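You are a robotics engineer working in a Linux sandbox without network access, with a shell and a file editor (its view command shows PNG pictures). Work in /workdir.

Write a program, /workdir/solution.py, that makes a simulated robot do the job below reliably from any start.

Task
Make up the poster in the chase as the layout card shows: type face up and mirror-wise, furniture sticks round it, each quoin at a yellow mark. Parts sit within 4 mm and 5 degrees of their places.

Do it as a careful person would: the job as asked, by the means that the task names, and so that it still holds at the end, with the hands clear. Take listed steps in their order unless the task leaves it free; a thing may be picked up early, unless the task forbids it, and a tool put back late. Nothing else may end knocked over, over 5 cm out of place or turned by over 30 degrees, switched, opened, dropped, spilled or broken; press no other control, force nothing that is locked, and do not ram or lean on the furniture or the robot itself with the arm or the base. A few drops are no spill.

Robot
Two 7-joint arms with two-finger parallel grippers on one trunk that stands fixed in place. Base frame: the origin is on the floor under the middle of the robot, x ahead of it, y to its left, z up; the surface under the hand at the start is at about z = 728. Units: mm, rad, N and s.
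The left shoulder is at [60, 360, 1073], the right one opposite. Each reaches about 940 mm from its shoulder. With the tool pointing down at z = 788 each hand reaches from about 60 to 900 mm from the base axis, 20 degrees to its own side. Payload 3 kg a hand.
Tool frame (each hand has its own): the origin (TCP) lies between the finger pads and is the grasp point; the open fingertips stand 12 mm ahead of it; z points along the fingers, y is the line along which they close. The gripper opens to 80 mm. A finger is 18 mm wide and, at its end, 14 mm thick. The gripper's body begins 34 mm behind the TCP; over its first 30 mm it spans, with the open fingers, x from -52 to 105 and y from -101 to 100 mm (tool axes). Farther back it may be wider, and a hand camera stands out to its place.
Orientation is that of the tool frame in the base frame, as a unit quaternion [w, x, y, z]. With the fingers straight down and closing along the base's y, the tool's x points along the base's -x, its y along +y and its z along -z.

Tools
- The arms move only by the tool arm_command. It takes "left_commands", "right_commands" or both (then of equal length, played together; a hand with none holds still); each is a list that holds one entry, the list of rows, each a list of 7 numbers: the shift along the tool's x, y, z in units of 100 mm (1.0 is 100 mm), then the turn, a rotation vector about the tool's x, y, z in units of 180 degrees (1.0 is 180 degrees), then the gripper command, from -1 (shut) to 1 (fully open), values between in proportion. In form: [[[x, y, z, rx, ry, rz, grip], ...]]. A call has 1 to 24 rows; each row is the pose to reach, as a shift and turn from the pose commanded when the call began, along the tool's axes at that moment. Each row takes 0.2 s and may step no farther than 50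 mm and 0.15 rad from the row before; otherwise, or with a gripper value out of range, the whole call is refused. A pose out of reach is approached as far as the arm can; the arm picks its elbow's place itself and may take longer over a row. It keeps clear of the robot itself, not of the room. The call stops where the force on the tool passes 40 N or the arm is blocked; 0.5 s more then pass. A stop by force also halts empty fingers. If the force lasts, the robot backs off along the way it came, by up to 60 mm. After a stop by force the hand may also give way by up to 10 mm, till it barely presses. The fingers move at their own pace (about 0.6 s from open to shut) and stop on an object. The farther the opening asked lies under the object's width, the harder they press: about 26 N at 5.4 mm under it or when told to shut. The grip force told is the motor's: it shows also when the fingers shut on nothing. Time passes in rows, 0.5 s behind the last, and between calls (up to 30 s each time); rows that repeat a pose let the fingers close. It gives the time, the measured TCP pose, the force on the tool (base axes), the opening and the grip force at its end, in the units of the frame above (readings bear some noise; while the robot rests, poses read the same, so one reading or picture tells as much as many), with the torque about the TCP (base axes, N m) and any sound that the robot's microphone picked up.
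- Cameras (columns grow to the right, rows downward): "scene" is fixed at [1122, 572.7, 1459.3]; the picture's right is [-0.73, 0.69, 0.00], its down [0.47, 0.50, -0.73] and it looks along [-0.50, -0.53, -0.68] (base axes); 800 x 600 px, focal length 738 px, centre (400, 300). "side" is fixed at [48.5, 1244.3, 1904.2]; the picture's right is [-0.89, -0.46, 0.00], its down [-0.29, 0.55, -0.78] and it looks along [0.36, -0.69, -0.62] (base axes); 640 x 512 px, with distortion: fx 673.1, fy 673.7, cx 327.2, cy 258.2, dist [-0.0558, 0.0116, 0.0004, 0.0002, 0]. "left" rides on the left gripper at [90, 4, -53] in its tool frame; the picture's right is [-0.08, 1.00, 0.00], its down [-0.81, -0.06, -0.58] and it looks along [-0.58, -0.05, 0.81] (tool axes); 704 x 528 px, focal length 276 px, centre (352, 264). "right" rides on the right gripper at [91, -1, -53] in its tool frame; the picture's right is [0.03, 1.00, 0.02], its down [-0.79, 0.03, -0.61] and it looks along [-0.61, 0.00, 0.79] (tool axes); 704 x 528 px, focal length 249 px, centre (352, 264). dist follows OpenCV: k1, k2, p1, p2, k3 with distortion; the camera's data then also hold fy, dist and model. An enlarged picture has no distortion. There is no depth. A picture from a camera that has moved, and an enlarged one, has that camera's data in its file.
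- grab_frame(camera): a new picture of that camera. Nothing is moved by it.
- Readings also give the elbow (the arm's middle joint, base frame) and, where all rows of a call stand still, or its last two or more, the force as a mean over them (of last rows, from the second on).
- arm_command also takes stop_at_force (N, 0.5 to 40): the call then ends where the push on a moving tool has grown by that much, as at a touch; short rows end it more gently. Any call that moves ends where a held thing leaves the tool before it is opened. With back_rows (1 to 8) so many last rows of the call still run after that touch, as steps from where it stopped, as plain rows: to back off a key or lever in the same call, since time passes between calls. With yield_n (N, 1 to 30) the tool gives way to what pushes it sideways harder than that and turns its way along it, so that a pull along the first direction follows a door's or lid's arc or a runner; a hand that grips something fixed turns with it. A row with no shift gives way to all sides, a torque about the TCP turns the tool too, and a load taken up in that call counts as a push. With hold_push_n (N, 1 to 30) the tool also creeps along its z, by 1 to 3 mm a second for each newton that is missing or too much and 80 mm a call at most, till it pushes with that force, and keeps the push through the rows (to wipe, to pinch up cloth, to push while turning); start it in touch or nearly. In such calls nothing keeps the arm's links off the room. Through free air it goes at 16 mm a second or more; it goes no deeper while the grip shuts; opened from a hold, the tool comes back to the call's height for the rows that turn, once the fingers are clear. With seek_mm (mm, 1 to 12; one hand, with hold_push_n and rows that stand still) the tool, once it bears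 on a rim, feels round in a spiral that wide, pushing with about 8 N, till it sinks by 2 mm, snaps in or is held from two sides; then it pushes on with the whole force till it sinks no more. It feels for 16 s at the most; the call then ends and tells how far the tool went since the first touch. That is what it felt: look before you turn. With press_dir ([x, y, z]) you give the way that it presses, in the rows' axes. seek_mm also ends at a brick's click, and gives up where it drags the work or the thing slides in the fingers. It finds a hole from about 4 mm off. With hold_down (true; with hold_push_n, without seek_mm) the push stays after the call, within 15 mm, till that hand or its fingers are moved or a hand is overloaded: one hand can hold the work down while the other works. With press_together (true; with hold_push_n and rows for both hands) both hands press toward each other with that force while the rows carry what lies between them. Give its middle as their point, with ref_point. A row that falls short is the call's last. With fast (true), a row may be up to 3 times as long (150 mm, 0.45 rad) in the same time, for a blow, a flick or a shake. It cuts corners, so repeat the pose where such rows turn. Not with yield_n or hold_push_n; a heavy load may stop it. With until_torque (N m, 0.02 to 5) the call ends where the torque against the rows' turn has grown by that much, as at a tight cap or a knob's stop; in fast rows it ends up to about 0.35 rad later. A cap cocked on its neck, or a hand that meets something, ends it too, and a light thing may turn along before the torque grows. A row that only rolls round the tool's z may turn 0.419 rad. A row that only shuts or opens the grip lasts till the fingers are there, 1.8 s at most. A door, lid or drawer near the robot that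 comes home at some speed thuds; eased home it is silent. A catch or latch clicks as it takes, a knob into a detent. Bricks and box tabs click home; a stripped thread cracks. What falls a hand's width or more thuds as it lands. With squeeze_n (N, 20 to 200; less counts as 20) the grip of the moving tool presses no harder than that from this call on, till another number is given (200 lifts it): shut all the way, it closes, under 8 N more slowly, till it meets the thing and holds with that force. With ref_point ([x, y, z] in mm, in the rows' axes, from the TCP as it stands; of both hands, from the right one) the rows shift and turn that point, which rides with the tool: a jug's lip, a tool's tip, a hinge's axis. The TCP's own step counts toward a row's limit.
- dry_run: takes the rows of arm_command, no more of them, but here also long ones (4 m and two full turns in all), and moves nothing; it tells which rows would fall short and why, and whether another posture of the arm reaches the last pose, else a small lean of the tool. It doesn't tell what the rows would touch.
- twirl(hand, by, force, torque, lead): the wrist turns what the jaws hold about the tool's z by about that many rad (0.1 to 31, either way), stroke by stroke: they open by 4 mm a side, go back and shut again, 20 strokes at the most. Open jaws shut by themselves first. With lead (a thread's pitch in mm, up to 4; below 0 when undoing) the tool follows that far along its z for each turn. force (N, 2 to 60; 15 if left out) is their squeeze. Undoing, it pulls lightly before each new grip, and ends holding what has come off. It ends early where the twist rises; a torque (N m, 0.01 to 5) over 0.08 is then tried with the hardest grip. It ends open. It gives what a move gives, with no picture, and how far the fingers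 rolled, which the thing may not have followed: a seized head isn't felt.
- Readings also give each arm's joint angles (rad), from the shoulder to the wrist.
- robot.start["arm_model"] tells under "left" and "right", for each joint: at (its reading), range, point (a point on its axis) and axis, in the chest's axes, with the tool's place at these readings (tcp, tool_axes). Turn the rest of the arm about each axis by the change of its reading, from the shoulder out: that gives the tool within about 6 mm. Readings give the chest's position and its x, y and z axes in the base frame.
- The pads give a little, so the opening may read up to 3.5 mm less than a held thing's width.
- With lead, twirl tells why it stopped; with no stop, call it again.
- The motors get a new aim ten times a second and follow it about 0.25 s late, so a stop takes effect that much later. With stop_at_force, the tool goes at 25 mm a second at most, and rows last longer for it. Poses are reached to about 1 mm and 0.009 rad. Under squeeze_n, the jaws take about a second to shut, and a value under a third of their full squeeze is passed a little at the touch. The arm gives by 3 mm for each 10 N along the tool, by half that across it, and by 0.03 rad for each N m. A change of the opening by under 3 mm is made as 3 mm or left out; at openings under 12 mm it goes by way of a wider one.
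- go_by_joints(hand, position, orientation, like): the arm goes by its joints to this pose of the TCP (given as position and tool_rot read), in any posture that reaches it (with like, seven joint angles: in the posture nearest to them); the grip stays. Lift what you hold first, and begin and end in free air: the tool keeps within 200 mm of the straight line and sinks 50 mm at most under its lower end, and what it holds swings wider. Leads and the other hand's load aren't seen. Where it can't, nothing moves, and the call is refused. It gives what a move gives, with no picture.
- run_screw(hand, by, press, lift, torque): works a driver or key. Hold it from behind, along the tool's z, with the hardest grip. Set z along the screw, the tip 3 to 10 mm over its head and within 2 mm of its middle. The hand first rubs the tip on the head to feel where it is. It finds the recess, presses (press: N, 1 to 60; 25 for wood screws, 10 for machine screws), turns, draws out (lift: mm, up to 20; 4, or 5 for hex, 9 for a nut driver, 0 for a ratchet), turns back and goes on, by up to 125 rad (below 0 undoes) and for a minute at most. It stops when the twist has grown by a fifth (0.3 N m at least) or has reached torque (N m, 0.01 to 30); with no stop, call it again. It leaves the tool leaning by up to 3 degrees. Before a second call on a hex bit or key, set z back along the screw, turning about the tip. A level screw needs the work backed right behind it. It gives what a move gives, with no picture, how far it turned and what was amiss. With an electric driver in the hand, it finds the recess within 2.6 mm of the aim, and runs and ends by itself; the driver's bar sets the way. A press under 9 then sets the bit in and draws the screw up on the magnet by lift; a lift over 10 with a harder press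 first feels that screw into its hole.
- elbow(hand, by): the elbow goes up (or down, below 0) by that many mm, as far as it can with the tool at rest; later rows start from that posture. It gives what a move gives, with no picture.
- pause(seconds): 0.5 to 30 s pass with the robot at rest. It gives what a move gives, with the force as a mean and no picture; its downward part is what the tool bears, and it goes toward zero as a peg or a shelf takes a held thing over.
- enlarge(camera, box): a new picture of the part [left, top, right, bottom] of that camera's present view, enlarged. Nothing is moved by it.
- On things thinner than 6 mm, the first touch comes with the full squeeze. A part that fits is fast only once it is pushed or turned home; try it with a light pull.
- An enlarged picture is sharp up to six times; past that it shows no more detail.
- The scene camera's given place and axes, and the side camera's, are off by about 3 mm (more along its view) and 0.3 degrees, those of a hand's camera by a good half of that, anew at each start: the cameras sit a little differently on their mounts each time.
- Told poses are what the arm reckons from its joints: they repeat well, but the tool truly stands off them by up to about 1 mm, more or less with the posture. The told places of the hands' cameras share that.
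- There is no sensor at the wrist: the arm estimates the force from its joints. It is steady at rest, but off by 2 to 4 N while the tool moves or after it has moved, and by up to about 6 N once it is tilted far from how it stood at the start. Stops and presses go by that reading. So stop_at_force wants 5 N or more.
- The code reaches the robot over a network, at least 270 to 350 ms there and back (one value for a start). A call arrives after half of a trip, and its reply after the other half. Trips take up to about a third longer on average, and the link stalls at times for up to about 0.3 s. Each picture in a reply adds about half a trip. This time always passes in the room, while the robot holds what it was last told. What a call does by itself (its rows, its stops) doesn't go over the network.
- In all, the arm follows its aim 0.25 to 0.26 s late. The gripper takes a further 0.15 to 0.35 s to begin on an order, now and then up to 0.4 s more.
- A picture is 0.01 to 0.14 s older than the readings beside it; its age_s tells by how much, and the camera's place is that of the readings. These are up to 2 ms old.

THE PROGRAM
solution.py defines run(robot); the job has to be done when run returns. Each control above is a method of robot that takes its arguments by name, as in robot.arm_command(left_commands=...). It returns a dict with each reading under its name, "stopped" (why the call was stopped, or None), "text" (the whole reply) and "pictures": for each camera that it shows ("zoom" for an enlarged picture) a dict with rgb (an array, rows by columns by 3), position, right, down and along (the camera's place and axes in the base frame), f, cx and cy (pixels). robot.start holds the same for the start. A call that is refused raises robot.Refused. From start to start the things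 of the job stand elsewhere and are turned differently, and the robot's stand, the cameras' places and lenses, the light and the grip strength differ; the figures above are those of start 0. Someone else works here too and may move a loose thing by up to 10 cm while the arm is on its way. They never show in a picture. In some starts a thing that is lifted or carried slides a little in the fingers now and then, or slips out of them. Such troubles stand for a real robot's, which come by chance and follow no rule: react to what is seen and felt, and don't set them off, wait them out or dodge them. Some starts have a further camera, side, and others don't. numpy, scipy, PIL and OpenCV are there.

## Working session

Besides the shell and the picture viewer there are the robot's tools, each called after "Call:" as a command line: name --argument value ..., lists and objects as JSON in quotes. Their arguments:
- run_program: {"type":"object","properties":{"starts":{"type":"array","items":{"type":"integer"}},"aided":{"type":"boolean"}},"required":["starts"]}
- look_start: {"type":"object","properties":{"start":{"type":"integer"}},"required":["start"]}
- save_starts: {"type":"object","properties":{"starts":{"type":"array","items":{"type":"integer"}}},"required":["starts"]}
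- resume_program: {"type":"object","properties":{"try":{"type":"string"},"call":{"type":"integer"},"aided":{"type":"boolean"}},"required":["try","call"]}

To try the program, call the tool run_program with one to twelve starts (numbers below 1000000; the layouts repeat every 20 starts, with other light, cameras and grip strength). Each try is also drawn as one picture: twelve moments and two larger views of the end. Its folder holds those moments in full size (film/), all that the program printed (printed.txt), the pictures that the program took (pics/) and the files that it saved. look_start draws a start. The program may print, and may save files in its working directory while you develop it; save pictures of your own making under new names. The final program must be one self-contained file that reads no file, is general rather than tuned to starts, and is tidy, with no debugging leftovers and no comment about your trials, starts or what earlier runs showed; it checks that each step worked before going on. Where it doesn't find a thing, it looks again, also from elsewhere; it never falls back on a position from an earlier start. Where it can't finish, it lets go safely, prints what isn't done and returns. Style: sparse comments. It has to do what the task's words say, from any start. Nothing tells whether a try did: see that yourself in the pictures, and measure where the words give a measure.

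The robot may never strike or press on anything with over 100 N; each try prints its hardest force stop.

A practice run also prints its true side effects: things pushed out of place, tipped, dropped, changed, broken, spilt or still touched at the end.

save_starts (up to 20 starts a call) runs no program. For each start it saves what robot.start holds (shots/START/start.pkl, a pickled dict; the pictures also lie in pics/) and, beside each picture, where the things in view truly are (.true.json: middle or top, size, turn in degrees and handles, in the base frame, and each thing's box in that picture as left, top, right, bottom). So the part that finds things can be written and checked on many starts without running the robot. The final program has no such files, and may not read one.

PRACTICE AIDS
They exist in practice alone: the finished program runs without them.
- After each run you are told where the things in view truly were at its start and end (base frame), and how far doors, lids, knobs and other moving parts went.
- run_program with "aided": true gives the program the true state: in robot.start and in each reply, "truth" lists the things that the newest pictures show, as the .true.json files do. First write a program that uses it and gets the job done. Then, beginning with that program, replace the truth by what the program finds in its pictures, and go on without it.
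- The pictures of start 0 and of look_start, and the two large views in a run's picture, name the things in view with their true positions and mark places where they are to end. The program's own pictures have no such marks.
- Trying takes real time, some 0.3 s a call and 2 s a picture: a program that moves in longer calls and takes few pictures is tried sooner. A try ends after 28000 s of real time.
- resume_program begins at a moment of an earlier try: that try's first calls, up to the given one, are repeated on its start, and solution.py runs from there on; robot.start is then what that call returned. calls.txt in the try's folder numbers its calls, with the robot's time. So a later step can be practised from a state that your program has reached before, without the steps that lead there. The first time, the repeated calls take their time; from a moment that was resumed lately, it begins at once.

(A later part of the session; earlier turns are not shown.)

Call:
run_program --starts '[5020,6121,7222,8323,9424,10525,11626,12727,13828,14929,20030,21131]'

```text
start 5020: the program ran to its end; ended at 832 s after 372 calls; force stops 0; side effects: none; picture: runs/037_start5020/film.png
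truly, at the start (base frame, mm): wide furniture stick middle [829.0, -285.0, 732.0], turned -96.0 degrees; wide furniture stick middle [682.0, -183.0, 732.0], turned -89.0 degrees; poster letter t middle [615.0, 318.0, 736.0], turned -101.0 degrees; poster letter n middle [615.0, 209.0, 736.0], turned -94.0 degrees; poster letter i middle [502.0, -62.0, 736.0], turned 21.0 degrees; poster letter r middle [556.0, 260.0, 736.0], turned -157.0 degrees; poster letter p middle [539.0, 318.0, 736.0], turned -78.0 degrees; star ornament middle [530.0, 396.0, 736.0], turned 92.0 degrees; poster letter e middle [611.0, 382.0, 736.0], turned 76.0 degrees; poster letter l middle [700.0, 202.0, 736.0], turned -54.0 degrees; poster letter a middle [718.0, 279.0, 736.0], turned 94.0 degrees; poster letter s middle [496.0, 217.0, 736.0], turned 13.0 degrees; thick brass rule middle [632.0, -180.0, 736.0], turned 100.0 degrees; narrow furniture stick middle [669.0, -313.0, 732.0], turned -152.0 degrees; narrow furniture stick middle [574.0, -202.0, 732.0], turned -86.0 degrees; poster quoin middle [714.0, 400.0, 733.0], turned -10.0 degrees
truly, at the end (base frame, mm): wide furniture stick middle [722.0, 48.0, 738.0], turned 94.0 degrees; wide furniture stick middle [657.0, 124.0, 738.0], turned -176.0 degrees; poster letter t middle [687.0, 101.0, 742.0], turned -86.0 degrees; poster letter n middle [689.0, 70.0, 742.0], turned -86.0 degrees; poster letter i middle [691.0, 46.0, 742.0], turned 94.0 degrees; poster letter r middle [692.0, 22.0, 742.0], turned -86.0 degrees; poster letter p middle [694.0, -8.0, 742.0], turned -86.0 degrees; star ornament middle [639.0, 100.0, 742.0], turned -86.0 degrees; poster letter e middle [641.0, 75.0, 742.0], turned -86.0 degrees; poster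 letter l middle [643.0, 48.0, 742.0], turned -86.0 degrees; poster letter a middle [644.0, 19.0, 742.0], turned -86.0 degrees; poster letter s middle [647.0, -12.0, 742.0], turned -86.0 degrees; thick brass rule middle [667.0, 44.0, 742.0], turned -86.0 degrees; narrow furniture stick middle [666.0, -32.0, 738.0], turned -176.0 degrees; narrow furniture stick middle [615.0, 41.0, 738.0], turned -86.0 degrees; poster quoin middle [669.0, -47.0, 739.0], turned -176.0 degrees
The forme is made up.

start 6121: the program ran to its end; ended at 842 s after 376 calls; force stops 0; side effects: none; picture: runs/037_start6121/film.png
truly, at the start (base frame, mm): wide furniture stick middle [678.0, -263.0, 745.0], turned 153.0 degrees; wide furniture stick middle [667.0, -180.0, 745.0], turned 159.0 degrees; poster letter t middle [516.0, 246.0, 749.0], turned 110.0 degrees; poster letter n middle [663.0, 184.0, 749.0], turned -152.0 degrees; poster letter i middle [676.0, 247.0, 749.0], turned 28.0 degrees; poster letter r middle [440.0, -164.0, 749.0], turned -110.0 degrees; poster letter p middle [427.0, 311.0, 749.0], turned 74.0 degrees; star ornament middle [627.0, 251.0, 749.0], turned 7.0 degrees; poster letter e middle [501.0, 175.0, 749.0], turned 69.0 degrees; poster letter l middle [425.0, 181.0, 749.0], turned 82.0 degrees; poster letter a middle [561.0, 167.0, 749.0], turned 3.0 degrees; poster letter s middle [500.0, 313.0, 749.0], turned -20.0 degrees; thick brass rule middle [576.0, -265.0, 749.0], turned -85.0 degrees; narrow furniture stick middle [521.0, -291.0, 745.0], turned -91.0 degrees; narrow furniture stick middle [473.0, -231.0, 745.0], turned -104.0 degrees; poster quoin middle [582.0, 359.0, 746.0], turned -12.0 degrees
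truly, at the end (base frame, mm): wide furniture stick middle [579.0, 82.0, 751.0], turned -2.0 degrees; wide furniture stick middle [635.0, 0.0, 751.0], turned -92.0 degrees; poster letter t middle [606.0, 56.0, 755.0], turned -92.0 degrees; poster letter n middle [605.0, 25.0, 755.0], turned -92.0 degrees; poster letter i middle [604.0, 1.0, 755.0], turned 88.0 degrees; poster letter r middle [603.0, -23.0, 755.0], turned -92.0 degrees; poster letter p middle [601.0, -53.0, 755.0], turned -92.0 degrees; star ornament middle [558.0, 61.0, 755.0], turned -92.0 degrees; poster letter e middle [557.0, 35.0, 755.0], turned -92.0 degrees; poster letter l middle [556.0, 9.0, 755.0], turned -93.0 degrees; poster letter a middle [555.0, -21.0, 755.0], turned -93.0 degrees; poster letter s middle [553.0, -52.0, 755.0], turned -93.0 degrees; thick brass rule middle [580.0, 2.0, 755.0], turned 88.0 degrees; narrow furniture stick middle [571.0, -74.0, 751.0], turned -2.0 degrees; narrow furniture stick middle [528.0, 5.0, 751.0], turned -93.0 degrees; poster quoin middle [571.0, -89.0, 752.0], turned -2.0 degrees
Setback: the foot stick is not seen in its place
The forme is made up.

start 7222: the program ran to its end; ended at 864 s after 383 calls; force stops 0; side effects: none; picture: runs/037_start7222/film.png
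truly, at the start (base frame, mm): wide furniture stick middle [520.0, -302.0, 733.0], turned -94.0 degrees; wide furniture stick middle [605.0, -319.0, 733.0], turned -131.0 degrees; poster letter t middle [775.0, -133.0, 736.0], turned -63.0 degrees; poster letter n middle [481.0, 4.0, 736.0], turned 47.0 degrees; poster letter i middle [474.0, 108.0, 736.0], turned -71.0 degrees; poster letter r middle [704.0, 173.0, 736.0], turned 106.0 degrees; poster letter p middle [598.0, 271.0, 736.0], turned 172.0 degrees; star ornament middle [680.0, 61.0, 736.0], turned 160.0 degrees; poster letter e middle [595.0, 58.0, 736.0], turned -108.0 degrees; poster letter l middle [786.0, -59.0, 736.0], turned -43.0 degrees; poster letter a middle [556.0, 122.0, 736.0], turned 96.0 degrees; poster letter s middle [694.0, 235.0, 736.0], turned -94.0 degrees; thick brass rule middle [695.0, -321.0, 736.0], turned 88.0 degrees; narrow furniture stick middle [802.0, -283.0, 733.0], turned -128.0 degrees; narrow furniture stick middle [606.0, -461.0, 733.0], turned -1.0 degrees; poster quoin middle [488.0, -103.0, 733.0], turned 99.0 degrees
truly, at the end (base frame, mm): wide furniture stick middle [631.0, -13.0, 739.0], turned -178.0 degrees; wide furniture stick middle [693.0, -90.0, 739.0], turned -88.0 degrees; poster letter t middle [659.0, -37.0, 742.0], turned -88.0 degrees; poster letter n middle [660.0, -68.0, 742.0], turned -88.0 degrees; poster letter i middle [661.0, -92.0, 742.0], turned -88.0 degrees; poster letter r middle [662.0, -115.0, 742.0], turned -88.0 degrees; poster letter p middle [663.0, -146.0, 742.0], turned -88.0 degrees; star ornament middle [611.0, -36.0, 742.0], turned -88.0 degrees; poster letter e middle [612.0, -61.0, 742.0], turned -88.0 degrees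; poster letter l middle [613.0, -88.0, 742.0], turned -88.0 degrees; poster letter a middle [614.0, -117.0, 742.0], turned -88.0 degrees; poster letter s middle [615.0, -148.0, 742.0], turned -88.0 degrees; thick brass rule middle [637.0, -92.0, 742.0], turned 92.0 degrees; narrow furniture stick middle [635.0, -169.0, 739.0], turned -178.0 degrees; narrow furniture stick middle [586.0, -95.0, 739.0], turned -88.0 degrees; poster quoin middle [636.0, -183.0, 739.0], turned 2.0 degrees
Setback: the wide has moved
The forme is made up.

start 8323: the program ran to its end; ended at 811 s after 366 calls; force stops 0; side effects: none; picture: runs/037_start8323/film.png
truly, at the start (base frame, mm): wide furniture stick middle [733.0, -224.0, 747.0], turned -79.0 degrees; wide furniture stick middle [684.0, -295.0, 747.0], turned -96.0 degrees; poster letter t middle [585.0, 142.0, 751.0], turned 92.0 degrees; poster letter n middle [456.0, 251.0, 751.0], turned 156.0 degrees; poster letter i middle [704.0, 228.0, 751.0], turned -111.0 degrees; poster letter r middle [563.0, 254.0, 751.0], turned -33.0 degrees; poster letter p middle [484.0, 60.0, 751.0], turned -16.0 degrees; star ornament middle [610.0, 344.0, 751.0], turned 108.0 degrees; poster letter e middle [568.0, 397.0, 751.0], turned -67.0 degrees; poster letter l middle [470.0, 359.0, 751.0], turned 103.0 degrees; poster letter a middle [694.0, 154.0, 751.0], turned 52.0 degrees; poster letter s middle [475.0, -96.0, 751.0], turned -122.0 degrees; thick brass rule middle [641.0, -230.0, 751.0], turned -119.0 degrees; narrow furniture stick middle [798.0, -325.0, 747.0], turned -97.0 degrees; narrow furniture stick middle [511.0, -270.0, 747.0], turned -96.0 degrees; poster quoin middle [476.0, 162.0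, 748.0], turned -33.0 degrees
truly, at the end (base frame, mm): wide furniture stick middle [679.0, -14.0, 753.0], turned -90.0 degrees; wide furniture stick middle [620.0, 66.0, 753.0], turned 0.0 degrees; poster letter t middle [648.0, 41.0, 757.0], turned -90.0 degrees; poster letter n middle [648.0, 10.0, 757.0], turned -90.0 degrees; poster letter i middle [648.0, -14.0, 757.0], turned 90.0 degrees; poster letter r middle [648.0, -38.0, 757.0], turned -90.0 degrees; poster letter p middle [647.0, -68.0, 757.0], turned -90.0 degrees; star ornament middle [600.0, 44.0, 757.0], turned -90.0 degrees; poster letter e middle [600.0, 19.0, 757.0], turned -90.0 degrees; poster letter l middle [600.0, -8.0, 757.0], turned -90.0 degrees; poster letter a middle [600.0, -37.0, 757.0], turned -90.0 degrees; poster letter s middle [599.0, -68.0, 757.0], turned -90.0 degrees; thick brass rule middle [624.0, -14.0, 757.0], turned -90.0 degrees; narrow furniture stick middle [617.0, -90.0, 753.0], turned 179.0 degrees; narrow furniture stick middle [572.0, -13.0, 753.0], turned -90.0 degrees; poster quoin middle [619.0, -105.0, 754.0], turned -1.0 degrees
The forme is made up.

start 9424: the program ran to its end; ended at 859 s after 370 calls; force stops 0; side effects: none; picture: runs/037_start9424/film.png
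truly, at the start (base frame, mm): wide furniture stick middle [756.0, -233.0, 742.0], turned -92.0 degrees; wide furniture stick middle [556.0, -285.0, 742.0], turned 105.0 degrees; poster letter t middle [796.0, 24.0, 746.0], turned -163.0 degrees; poster letter n middle [566.0, 307.0, 746.0], turned 95.0 degrees; poster letter i middle [579.0, 200.0, 746.0], turned -125.0 degrees; poster letter r middle [671.0, 239.0, 746.0], turned 126.0 degrees; poster letter p middle [502.0, 424.0, 746.0], turned -71.0 degrees; star ornament middle [462.0, 281.0, 746.0], turned -99.0 degrees; poster letter e middle [484.0, 202.0, 746.0], turned -147.0 degrees; poster letter l middle [467.0, -276.0, 746.0], turned 78.0 degrees; poster letter a middle [774.0, 272.0, 746.0], turned 150.0 degrees; poster letter s middle [500.0, -193.0, 746.0], turned 177.0 degrees; thick brass rule middle [697.0, -360.0, 746.0], turned 19.0 degrees; narrow furniture stick middle [606.0, -244.0, 742.0], turned -97.0 degrees; narrow furniture stick middle [686.0, -193.0, 742.0], turned -100.0 degrees; poster quoin middle [671.0, 415.0, 743.0], turned -90.0 degrees
truly, at the end (base frame, mm): wide furniture stick middle [639.0, 49.0, 748.0], turned -69.0 degrees; wide furniture stick middle [554.0, 103.0, 748.0], turned 21.0 degrees; poster letter t middle [590.0, 89.0, 752.0], turned -69.0 degrees; poster letter n middle [601.0, 60.0, 752.0], turned -69.0 degrees; poster letter i middle [609.0, 37.0, 752.0], turned -69.0 degrees; poster letter r middle [618.0, 15.0, 752.0], turned -69.0 degrees; poster letter p middle [629.0, -13.0, 752.0], turned -69.0 degrees; star ornament middle [544.0, 75.0, 752.0], turned -69.0 degrees; poster letter e middle [553.0, 51.0, 752.0], turned -69.0 degrees; poster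 letter l middle [562.0, 26.0, 752.0], turned -69.0 degrees; poster letter a middle [573.0, -1.0, 752.0], turned -69.0 degrees; poster letter s middle [584.0, -31.0, 752.0], turned -69.0 degrees; thick brass rule middle [587.0, 29.0, 752.0], turned -69.0 degrees; narrow furniture stick middle [539.0, 11.0, 748.0], turned -69.0 degrees; narrow furniture stick middle [608.0, -44.0, 748.0], turned -159.0 degrees; poster quoin middle [525.0, 5.0, 749.0], turned -69.0 degrees
The forme is made up.

start 10525: the program ran to its end; ended at 884 s after 388 calls; force stops 0; side effects: none; picture: runs/037_start10525/film.png
truly, at the start (base frame, mm): wide furniture stick middle [612.0, -258.0, 746.0], turned 110.0 degrees; wide furniture stick middle [563.0, -309.0, 746.0], turned 91.0 degrees; poster letter t middle [640.0, 208.0, 750.0], turned 76.0 degrees; poster letter n middle [783.0, 262.0, 750.0], turned -41.0 degrees; poster letter i middle [521.0, 266.0, 750.0], turned 86.0 degrees; poster letter r middle [602.0, 288.0, 750.0], turned 32.0 degrees; poster letter p middle [750.0, 178.0, 750.0], turned -2.0 degrees; star ornament middle [442.0, -241.0, 750.0], turned 20.0 degrees; poster letter e middle [519.0, 422.0, 750.0], turned -126.0 degrees; poster letter l middle [438.0, 326.0, 750.0], turned 114.0 degrees; poster letter a middle [452.0, -164.0, 750.0], turned 66.0 degrees; poster letter s middle [436.0, 234.0, 750.0], turned -92.0 degrees; thick brass rule middle [770.0, 1.0, 750.0], turned -62.0 degrees; narrow furniture stick middle [755.0, -164.0, 746.0], turned 90.0 degrees; narrow furniture stick middle [691.0, -256.0, 746.0], turned 82.0 degrees; poster quoin middle [488.0, 358.0, 747.0], turned 159.0 degrees
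truly, at the end (base frame, mm): wide furniture stick middle [658.0, -5.0, 752.0], turned -76.0 degrees; wide furniture stick middle [581.0, 58.0, 752.0], turned 14.0 degrees; poster letter t middle [614.0, 41.0, 756.0], turned -76.0 degrees; poster letter n middle [621.0, 10.0, 756.0], turned -76.0 degrees; poster letter i middle [627.0, -13.0, 756.0], turned -76.0 degrees; poster letter r middle [633.0, -36.0, 756.0], turned -76.0 degrees; poster letter p middle [640.0, -66.0, 756.0], turned -76.0 degrees; star ornament middle [567.0, 31.0, 756.0], turned -76.0 degrees; poster letter e middle [573.0, 7.0, 756.0], turned -76.0 degrees; poster letter l middle [579.0, -19.0, 756.0], turned -76.0 degrees; poster letter a middle [586.0, -48.0, 756.0], turned -76.0 degrees; poster letter s middle [594.0, -78.0, 756.0], turned -76.0 degrees; thick brass rule middle [604.0, -19.0, 756.0], turned -76.0 degrees; narrow furniture stick middle [617.0, -94.0, 752.0], turned -166.0 degrees; narrow furniture stick middle [554.0, -31.0, 752.0], turned 104.0 degrees; poster quoin middle [539.0, -34.0, 753.0], turned 104.0 degrees
Setback: the T has moved
The forme is made up.

start 11626: the program ran to its end; ended at 897 s after 397 calls; force stops 0; side effects: none; picture: runs/037_start11626/film.png
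truly, at the start (base frame, mm): wide furniture stick middle [701.0, -196.0, 738.0], turned -80.0 degrees; wide furniture stick middle [591.0, -245.0, 738.0], turned -88.0 degrees; poster letter t middle [559.0, 223.0, 742.0], turned -60.0 degrees; poster letter n middle [541.0, 423.0, 742.0], turned 96.0 degrees; poster letter i middle [776.0, 260.0, 742.0], turned -94.0 degrees; poster letter r middle [850.0, 292.0, 742.0], turned -162.0 degrees; poster letter p middle [680.0, 324.0, 742.0], turned 87.0 degrees; star ornament middle [635.0, 427.0, 742.0], turned -146.0 degrees; poster letter e middle [630.0, 203.0, 742.0], turned 0.0 degrees; poster letter l middle [432.0, 197.0, 742.0], turned -13.0 degrees; poster letter a middle [690.0, 229.0, 742.0], turned -132.0 degrees; poster letter s middle [406.0, -218.0, 742.0], turned -34.0 degrees; thick brass rule middle [496.0, -179.0, 742.0], turned 92.0 degrees; narrow furniture stick middle [551.0, -193.0, 738.0], turned -98.0 degrees; narrow furniture stick middle [633.0, -168.0, 738.0], turned 101.0 degrees; poster quoin middle [387.0, -49.0, 738.0], turned -136.0 degrees
truly, at the end (base frame, mm): wide furniture stick middle [651.0, 37.0, 744.0], turned -94.0 degrees; wide furniture stick middle [597.0, 121.0, 744.0], turned 176.0 degrees; poster letter t middle [623.0, 94.0, 748.0], turned -94.0 degrees; poster letter n middle [621.0, 63.0, 748.0], turned -94.0 degrees; poster letter i middle [619.0, 38.0, 748.0], turned 86.0 degrees; poster letter r middle [617.0, 15.0, 748.0], turned -94.0 degrees; poster letter p middle [615.0, -15.0, 748.0], turned -94.0 degrees; star ornament middle [575.0, 100.0, 748.0], turned -94.0 degrees; poster letter e middle [574.0, 74.0, 748.0], turned -94.0 degrees; poster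 letter l middle [572.0, 48.0, 748.0], turned -94.0 degrees; poster letter a middle [569.0, 19.0, 748.0], turned -94.0 degrees; poster letter s middle [567.0, -12.0, 748.0], turned -94.0 degrees; thick brass rule middle [595.0, 41.0, 748.0], turned -94.0 degrees; narrow furniture stick middle [544.0, 44.0, 744.0], turned -94.0 degrees; narrow furniture stick middle [584.0, -35.0, 744.0], turned 176.0 degrees; poster quoin middle [584.0, -50.0, 744.0], turned -4.0 degrees
The forme is made up.

start 12727: the program ran to its end; ended at 968 s after 424 calls; force stops 0; side effects: none; picture: runs/037_start12727/film.png
truly, at the start (base frame, mm): wide furniture stick middle [889.0, -346.0, 739.0], turned -105.0 degrees; wide furniture stick middle [733.0, -260.0, 739.0], turned 93.0 degrees; poster letter t middle [617.0, -424.0, 742.0], turned 138.0 degrees; poster letter n middle [747.0, 160.0, 742.0], turned 138.0 degrees; poster letter i middle [553.0, 261.0, 742.0], turned -43.0 degrees; poster letter r middle [528.0, -96.0, 742.0], turned 67.0 degrees; poster letter p middle [642.0, 383.0, 742.0], turned -84.0 degrees; star ornament middle [675.0, 293.0, 742.0], turned 158.0 degrees; poster letter e middle [672.0, 180.0, 742.0], turned 135.0 degrees; poster letter l middle [541.0, 69.0, 742.0], turned 112.0 degrees; poster letter a middle [808.0, 216.0, 742.0], turned 133.0 degrees; poster letter s middle [820.0, 30.0, 742.0], turned 177.0 degrees; thick brass rule middle [644.0, -267.0, 742.0], turned -100.0 degrees; narrow furniture stick middle [684.0, -291.0, 739.0], turned -88.0 degrees; narrow furniture stick middle [605.0, -246.0, 739.0], turned -85.0 degrees; poster quoin middle [548.0, -301.0, 739.0], turned -150.0 degrees
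truly, at the end (base frame, mm): wide furniture stick middle [753.0, -9.0, 745.0], turned -84.0 degrees; wide furniture stick middle [685.0, 64.0, 745.0], turned -174.0 degrees; poster letter t middle [716.0, 42.0, 748.0], turned -84.0 degrees; poster letter n middle [719.0, 11.0, 748.0], turned -84.0 degrees; poster letter i middle [722.0, -13.0, 748.0], turned -84.0 degrees; poster letter r middle [725.0, -37.0, 748.0], turned -84.0 degrees; poster letter p middle [728.0, -67.0, 748.0], turned -84.0 degrees; star ornament middle [668.0, 39.0, 748.0], turned -84.0 degrees; poster letter e middle [671.0, 14.0, 748.0], turned -84.0 degrees; poster letter l middle [674.0, -13.0, 748.0], turned -84.0 degrees; poster letter a middle [677.0, -42.0, 748.0], turned -84.0 degrees; poster letter s middle [680.0, -73.0, 748.0], turned -84.0 degrees; thick brass rule middle [698.0, -15.0, 748.0], turned -84.0 degrees; narrow furniture stick middle [701.0, -92.0, 745.0], turned 6.0 degrees; narrow furniture stick middle [647.0, -21.0, 745.0], turned -84.0 degrees; poster quoin middle [704.0, -107.0, 745.0], turned 6.0 degrees
Setback: stopped in row 10 (right hand): the held thing left the tool; the commanded pose is now the measured one
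Setback: the L has moved
The forme is made up.

start 13828: the program ran to its end; ended at 836 s after 381 calls; force stops 0; side effects: none; picture: runs/037_start13828/film.png
truly, at the start (base frame, mm): wide furniture stick middle [597.0, -219.0, 737.0], turned 88.0 degrees; wide furniture stick middle [667.0, -229.0, 737.0], turned -108.0 degrees; poster letter t middle [688.0, 261.0, 741.0], turned -83.0 degrees; poster letter n middle [393.0, 313.0, 741.0], turned 43.0 degrees; poster letter i middle [621.0, 371.0, 741.0], turned 140.0 degrees; poster letter r middle [548.0, 301.0, 741.0], turned -168.0 degrees; poster letter p middle [491.0, -312.0, 741.0], turned 15.0 degrees; star ornament middle [579.0, 221.0, 741.0], turned -18.0 degrees; poster letter e middle [460.0, 217.0, 741.0], turned 22.0 degrees; poster letter l middle [764.0, -40.0, 741.0], turned -157.0 degrees; poster letter a middle [484.0, 309.0, 741.0], turned -75.0 degrees; poster letter s middle [435.0, 80.0, 741.0], turned -101.0 degrees; thick brass rule middle [556.0, -119.0, 741.0], turned 11.0 degrees; narrow furniture stick middle [734.0, -233.0, 737.0], turned 89.0 degrees; narrow furniture stick middle [533.0, -239.0, 737.0], turned -86.0 degrees; poster quoin middle [420.0, -105.0, 738.0], turned 65.0 degrees
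truly, at the end (base frame, mm): wide furniture stick middle [614.0, 125.0, 743.0], turned -7.0 degrees; wide furniture stick middle [663.0, 38.0, 743.0], turned -97.0 degrees; poster letter t middle [638.0, 97.0, 747.0], turned -97.0 degrees; poster letter n middle [634.0, 66.0, 747.0], turned -97.0 degrees; poster letter i middle [631.0, 42.0, 747.0], turned 83.0 degrees; poster letter r middle [628.0, 19.0, 747.0], turned -97.0 degrees; poster letter p middle [625.0, -12.0, 747.0], turned -97.0 degrees; star ornament middle [591.0, 105.0, 747.0], turned -97.0 degrees; poster letter e middle [588.0, 80.0, 747.0], turned -97.0 degrees; poster letter l middle [585.0, 54.0, 747.0], turned -97.0 degrees; poster letter a middle [581.0, 25.0, 747.0], turned -97.0 degrees; poster letter s middle [577.0, -6.0, 747.0], turned -97.0 degrees; thick brass rule middle [608.0, 45.0, 747.0], turned -97.0 degrees; narrow furniture stick middle [592.0, -30.0, 743.0], turned 173.0 degrees; narrow furniture stick middle [557.0, 52.0, 743.0], turned -97.0 degrees; poster quoin middle [541.0, 54.0, 744.0], turned 83.0 degrees
The forme is made up.

start 14929: the program ran to its end; ended at 820 s after 367 calls; force stops 0; side effects: none; picture: runs/037_start14929/film.png
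truly, at the start (base frame, mm): wide furniture stick middle [749.0, -246.0, 745.0], turned 76.0 degrees; wide furniture stick middle [590.0, -221.0, 745.0], turned 102.0 degrees; poster letter t middle [428.0, 267.0, 748.0], turned 170.0 degrees; poster letter n middle [432.0, 201.0, 748.0], turned -129.0 degrees; poster letter i middle [670.0, 329.0, 748.0], turned -144.0 degrees; poster letter r middle [601.0, 167.0, 748.0], turned 69.0 degrees; poster letter p middle [408.0, 431.0, 748.0], turned 136.0 degrees; star ornament middle [532.0, 152.0, 748.0], turned -179.0 degrees; poster letter e middle [737.0, 292.0, 748.0], turned -40.0 degrees; poster letter l middle [588.0, 312.0, 748.0], turned -30.0 degrees; poster letter a middle [438.0, -176.0, 748.0], turned 54.0 degrees; poster letter s middle [476.0, -256.0, 748.0], turned -107.0 degrees; thick brass rule middle [534.0, -244.0, 748.0], turned 105.0 degrees; narrow furniture stick middle [647.0, -272.0, 745.0], turned 85.0 degrees; narrow furniture stick middle [437.0, 26.0, 745.0], turned -60.0 degrees; poster quoin middle [524.0, 348.0, 745.0], turned -37.0 degrees
truly, at the end (base frame, mm): wide furniture stick middle [666.0, 6.0, 751.0], turned 94.0 degrees; wide furniture stick middle [601.0, 83.0, 751.0], turned 4.0 degrees; poster letter t middle [631.0, 59.0, 754.0], turned -86.0 degrees; poster letter n middle [633.0, 28.0, 754.0], turned -86.0 degrees; poster letter i middle [634.0, 4.0, 754.0], turned 94.0 degrees; poster letter r middle [636.0, -19.0, 754.0], turned -86.0 degrees; poster letter p middle [638.0, -50.0, 754.0], turned -86.0 degrees; star ornament middle [583.0, 59.0, 754.0], turned -86.0 degrees; poster letter e middle [584.0, 33.0, 754.0], turned -86.0 degrees; poster letter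 l middle [586.0, 7.0, 754.0], turned -86.0 degrees; poster letter a middle [588.0, -23.0, 754.0], turned -86.0 degrees; poster letter s middle [590.0, -53.0, 754.0], turned -86.0 degrees; thick brass rule middle [610.0, 3.0, 754.0], turned -86.0 degrees; narrow furniture stick middle [610.0, -73.0, 751.0], turned 4.0 degrees; narrow furniture stick middle [559.0, 0.0, 751.0], turned -86.0 degrees; poster quoin middle [544.0, -1.0, 751.0], turned 94.0 degrees
The forme is made up.

start 20030: the program ran to its end; ended at 857 s after 390 calls; force stops 0; side effects: none; picture: runs/037_start20030/film.png
truly, at the start (base frame, mm): wide furniture stick middle [734.0, -128.0, 735.0], turned -83.0 degrees; wide furniture stick middle [650.0, -174.0, 735.0], turned -113.0 degrees; poster letter t middle [554.0, -355.0, 739.0], turned 154.0 degrees; poster letter n middle [460.0, 254.0, 739.0], turned -116.0 degrees; poster letter i middle [717.0, 268.0, 739.0], turned 51.0 degrees; poster letter r middle [563.0, 319.0, 739.0], turned 61.0 degrees; poster letter p middle [589.0, 428.0, 739.0], turned -9.0 degrees; star ornament middle [552.0, 247.0, 739.0], turned 68.0 degrees; poster letter e middle [457.0, 315.0, 739.0], turned 2.0 degrees; poster letter l middle [649.0, 202.0, 739.0], turned 65.0 degrees; poster letter a middle [466.0, 459.0, 739.0], turned -11.0 degrees; poster letter s middle [444.0, 25.0, 739.0], turned -13.0 degrees; thick brass rule middle [595.0, -188.0, 739.0], turned -94.0 degrees; narrow furniture stick middle [542.0, -232.0, 735.0], turned -90.0 degrees; narrow furniture stick middle [425.0, -199.0, 735.0], turned -92.0 degrees; poster quoin middle [417.0, -66.0, 736.0], turned -157.0 degrees
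truly, at the end (base frame, mm): wide furniture stick middle [654.0, 43.0, 741.0], turned -93.0 degrees; wide furniture stick middle [599.0, 126.0, 741.0], turned 177.0 degrees; poster letter t middle [626.0, 99.0, 745.0], turned -93.0 degrees; poster letter n middle [624.0, 69.0, 745.0], turned -93.0 degrees; poster letter i middle [623.0, 44.0, 745.0], turned -93.0 degrees; poster letter r middle [621.0, 21.0, 745.0], turned -93.0 degrees; poster letter p middle [620.0, -10.0, 745.0], turned -93.0 degrees; star ornament middle [578.0, 105.0, 745.0], turned -93.0 degrees; poster letter e middle [577.0, 79.0, 745.0], turned -93.0 degrees; poster letter l middle [575.0, 53.0, 745.0], turned -93.0 degrees; poster letter a middle [573.0, 23.0, 745.0], turned -93.0 degrees; poster letter s middle [572.0, -8.0, 745.0], turned -93.0 degrees; thick brass rule middle [599.0, 46.0, 745.0], turned -93.0 degrees; narrow furniture stick middle [589.0, -30.0, 741.0], turned 177.0 degrees; narrow furniture stick middle [547.0, 49.0, 741.0], turned -93.0 degrees; poster quoin middle [533.0, 49.0, 742.0], turned -93.0 degrees
The forme is made up.

start 21131: the program ran to its end; ended at 962 s after 440 calls; force stops 0; side effects: none; picture: runs/037_start21131/film.png
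truly, at the start (base frame, mm): wide furniture stick middle [705.0, -180.0, 735.0], turned 83.0 degrees; wide furniture stick middle [526.0, -398.0, 735.0], turned 48.0 degrees; poster letter t middle [433.0, -249.0, 739.0], turned 166.0 degrees; poster letter n middle [627.0, 386.0, 739.0], turned 44.0 degrees; poster letter i middle [470.0, 184.0, 739.0], turned -66.0 degrees; poster letter r middle [465.0, 249.0, 739.0], turned 75.0 degrees; poster letter p middle [461.0, 414.0, 739.0], turned -92.0 degrees; star ornament middle [416.0, 344.0, 739.0], turned 108.0 degrees; poster letter e middle [627.0, 225.0, 739.0], turned 112.0 degrees; poster letter l middle [544.0, 297.0, 739.0], turned 83.0 degrees; poster letter a middle [724.0, 329.0, 739.0], turned -86.0 degrees; poster letter s middle [709.0, 117.0, 739.0], turned -108.0 degrees; thick brass rule middle [623.0, -203.0, 739.0], turned 95.0 degrees; narrow furniture stick middle [556.0, -233.0, 735.0], turned -77.0 degrees; narrow furniture stick middle [501.0, -228.0, 735.0], turned -78.0 degrees; poster quoin middle [395.0, -87.0, 736.0], turned 75.0 degrees
truly, at the end (base frame, mm): wide furniture stick middle [609.0, 33.0, 741.0], turned -80.0 degrees; wide furniture stick middle [537.0, 102.0, 741.0], turned 10.0 degrees; poster letter t middle [569.0, 82.0, 745.0], turned -80.0 degrees; poster letter n middle [574.0, 52.0, 745.0], turned -80.0 degrees; poster letter i middle [578.0, 27.0, 745.0], turned -80.0 degrees; poster letter r middle [582.0, 4.0, 745.0], turned -80.0 degrees; poster letter p middle [587.0, -26.0, 745.0], turned -80.0 degrees; star ornament middle [521.0, 76.0, 745.0], turned -80.0 degrees; poster letter e middle [525.0, 51.0, 745.0], turned -80.0 degrees; poster letter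 l middle [530.0, 25.0, 745.0], turned -80.0 degrees; poster letter a middle [535.0, -4.0, 745.0], turned -80.0 degrees; poster letter s middle [540.0, -34.0, 745.0], turned -80.0 degrees; thick brass rule middle [554.0, 24.0, 745.0], turned -80.0 degrees; narrow furniture stick middle [562.0, -52.0, 741.0], turned 10.0 degrees; narrow furniture stick middle [503.0, 15.0, 741.0], turned 100.0 degrees; poster quoin middle [489.0, 12.0, 742.0], turned 100.0 degrees
Setback: stopped in row 3 (right hand): the held thing left the tool; the commanded pose is now the measured one
Setback: stopped in row 16 (left hand): the held thing left the tool; the commanded pose is now the measured one
Setback: the S has moved
The forme is made up.
```

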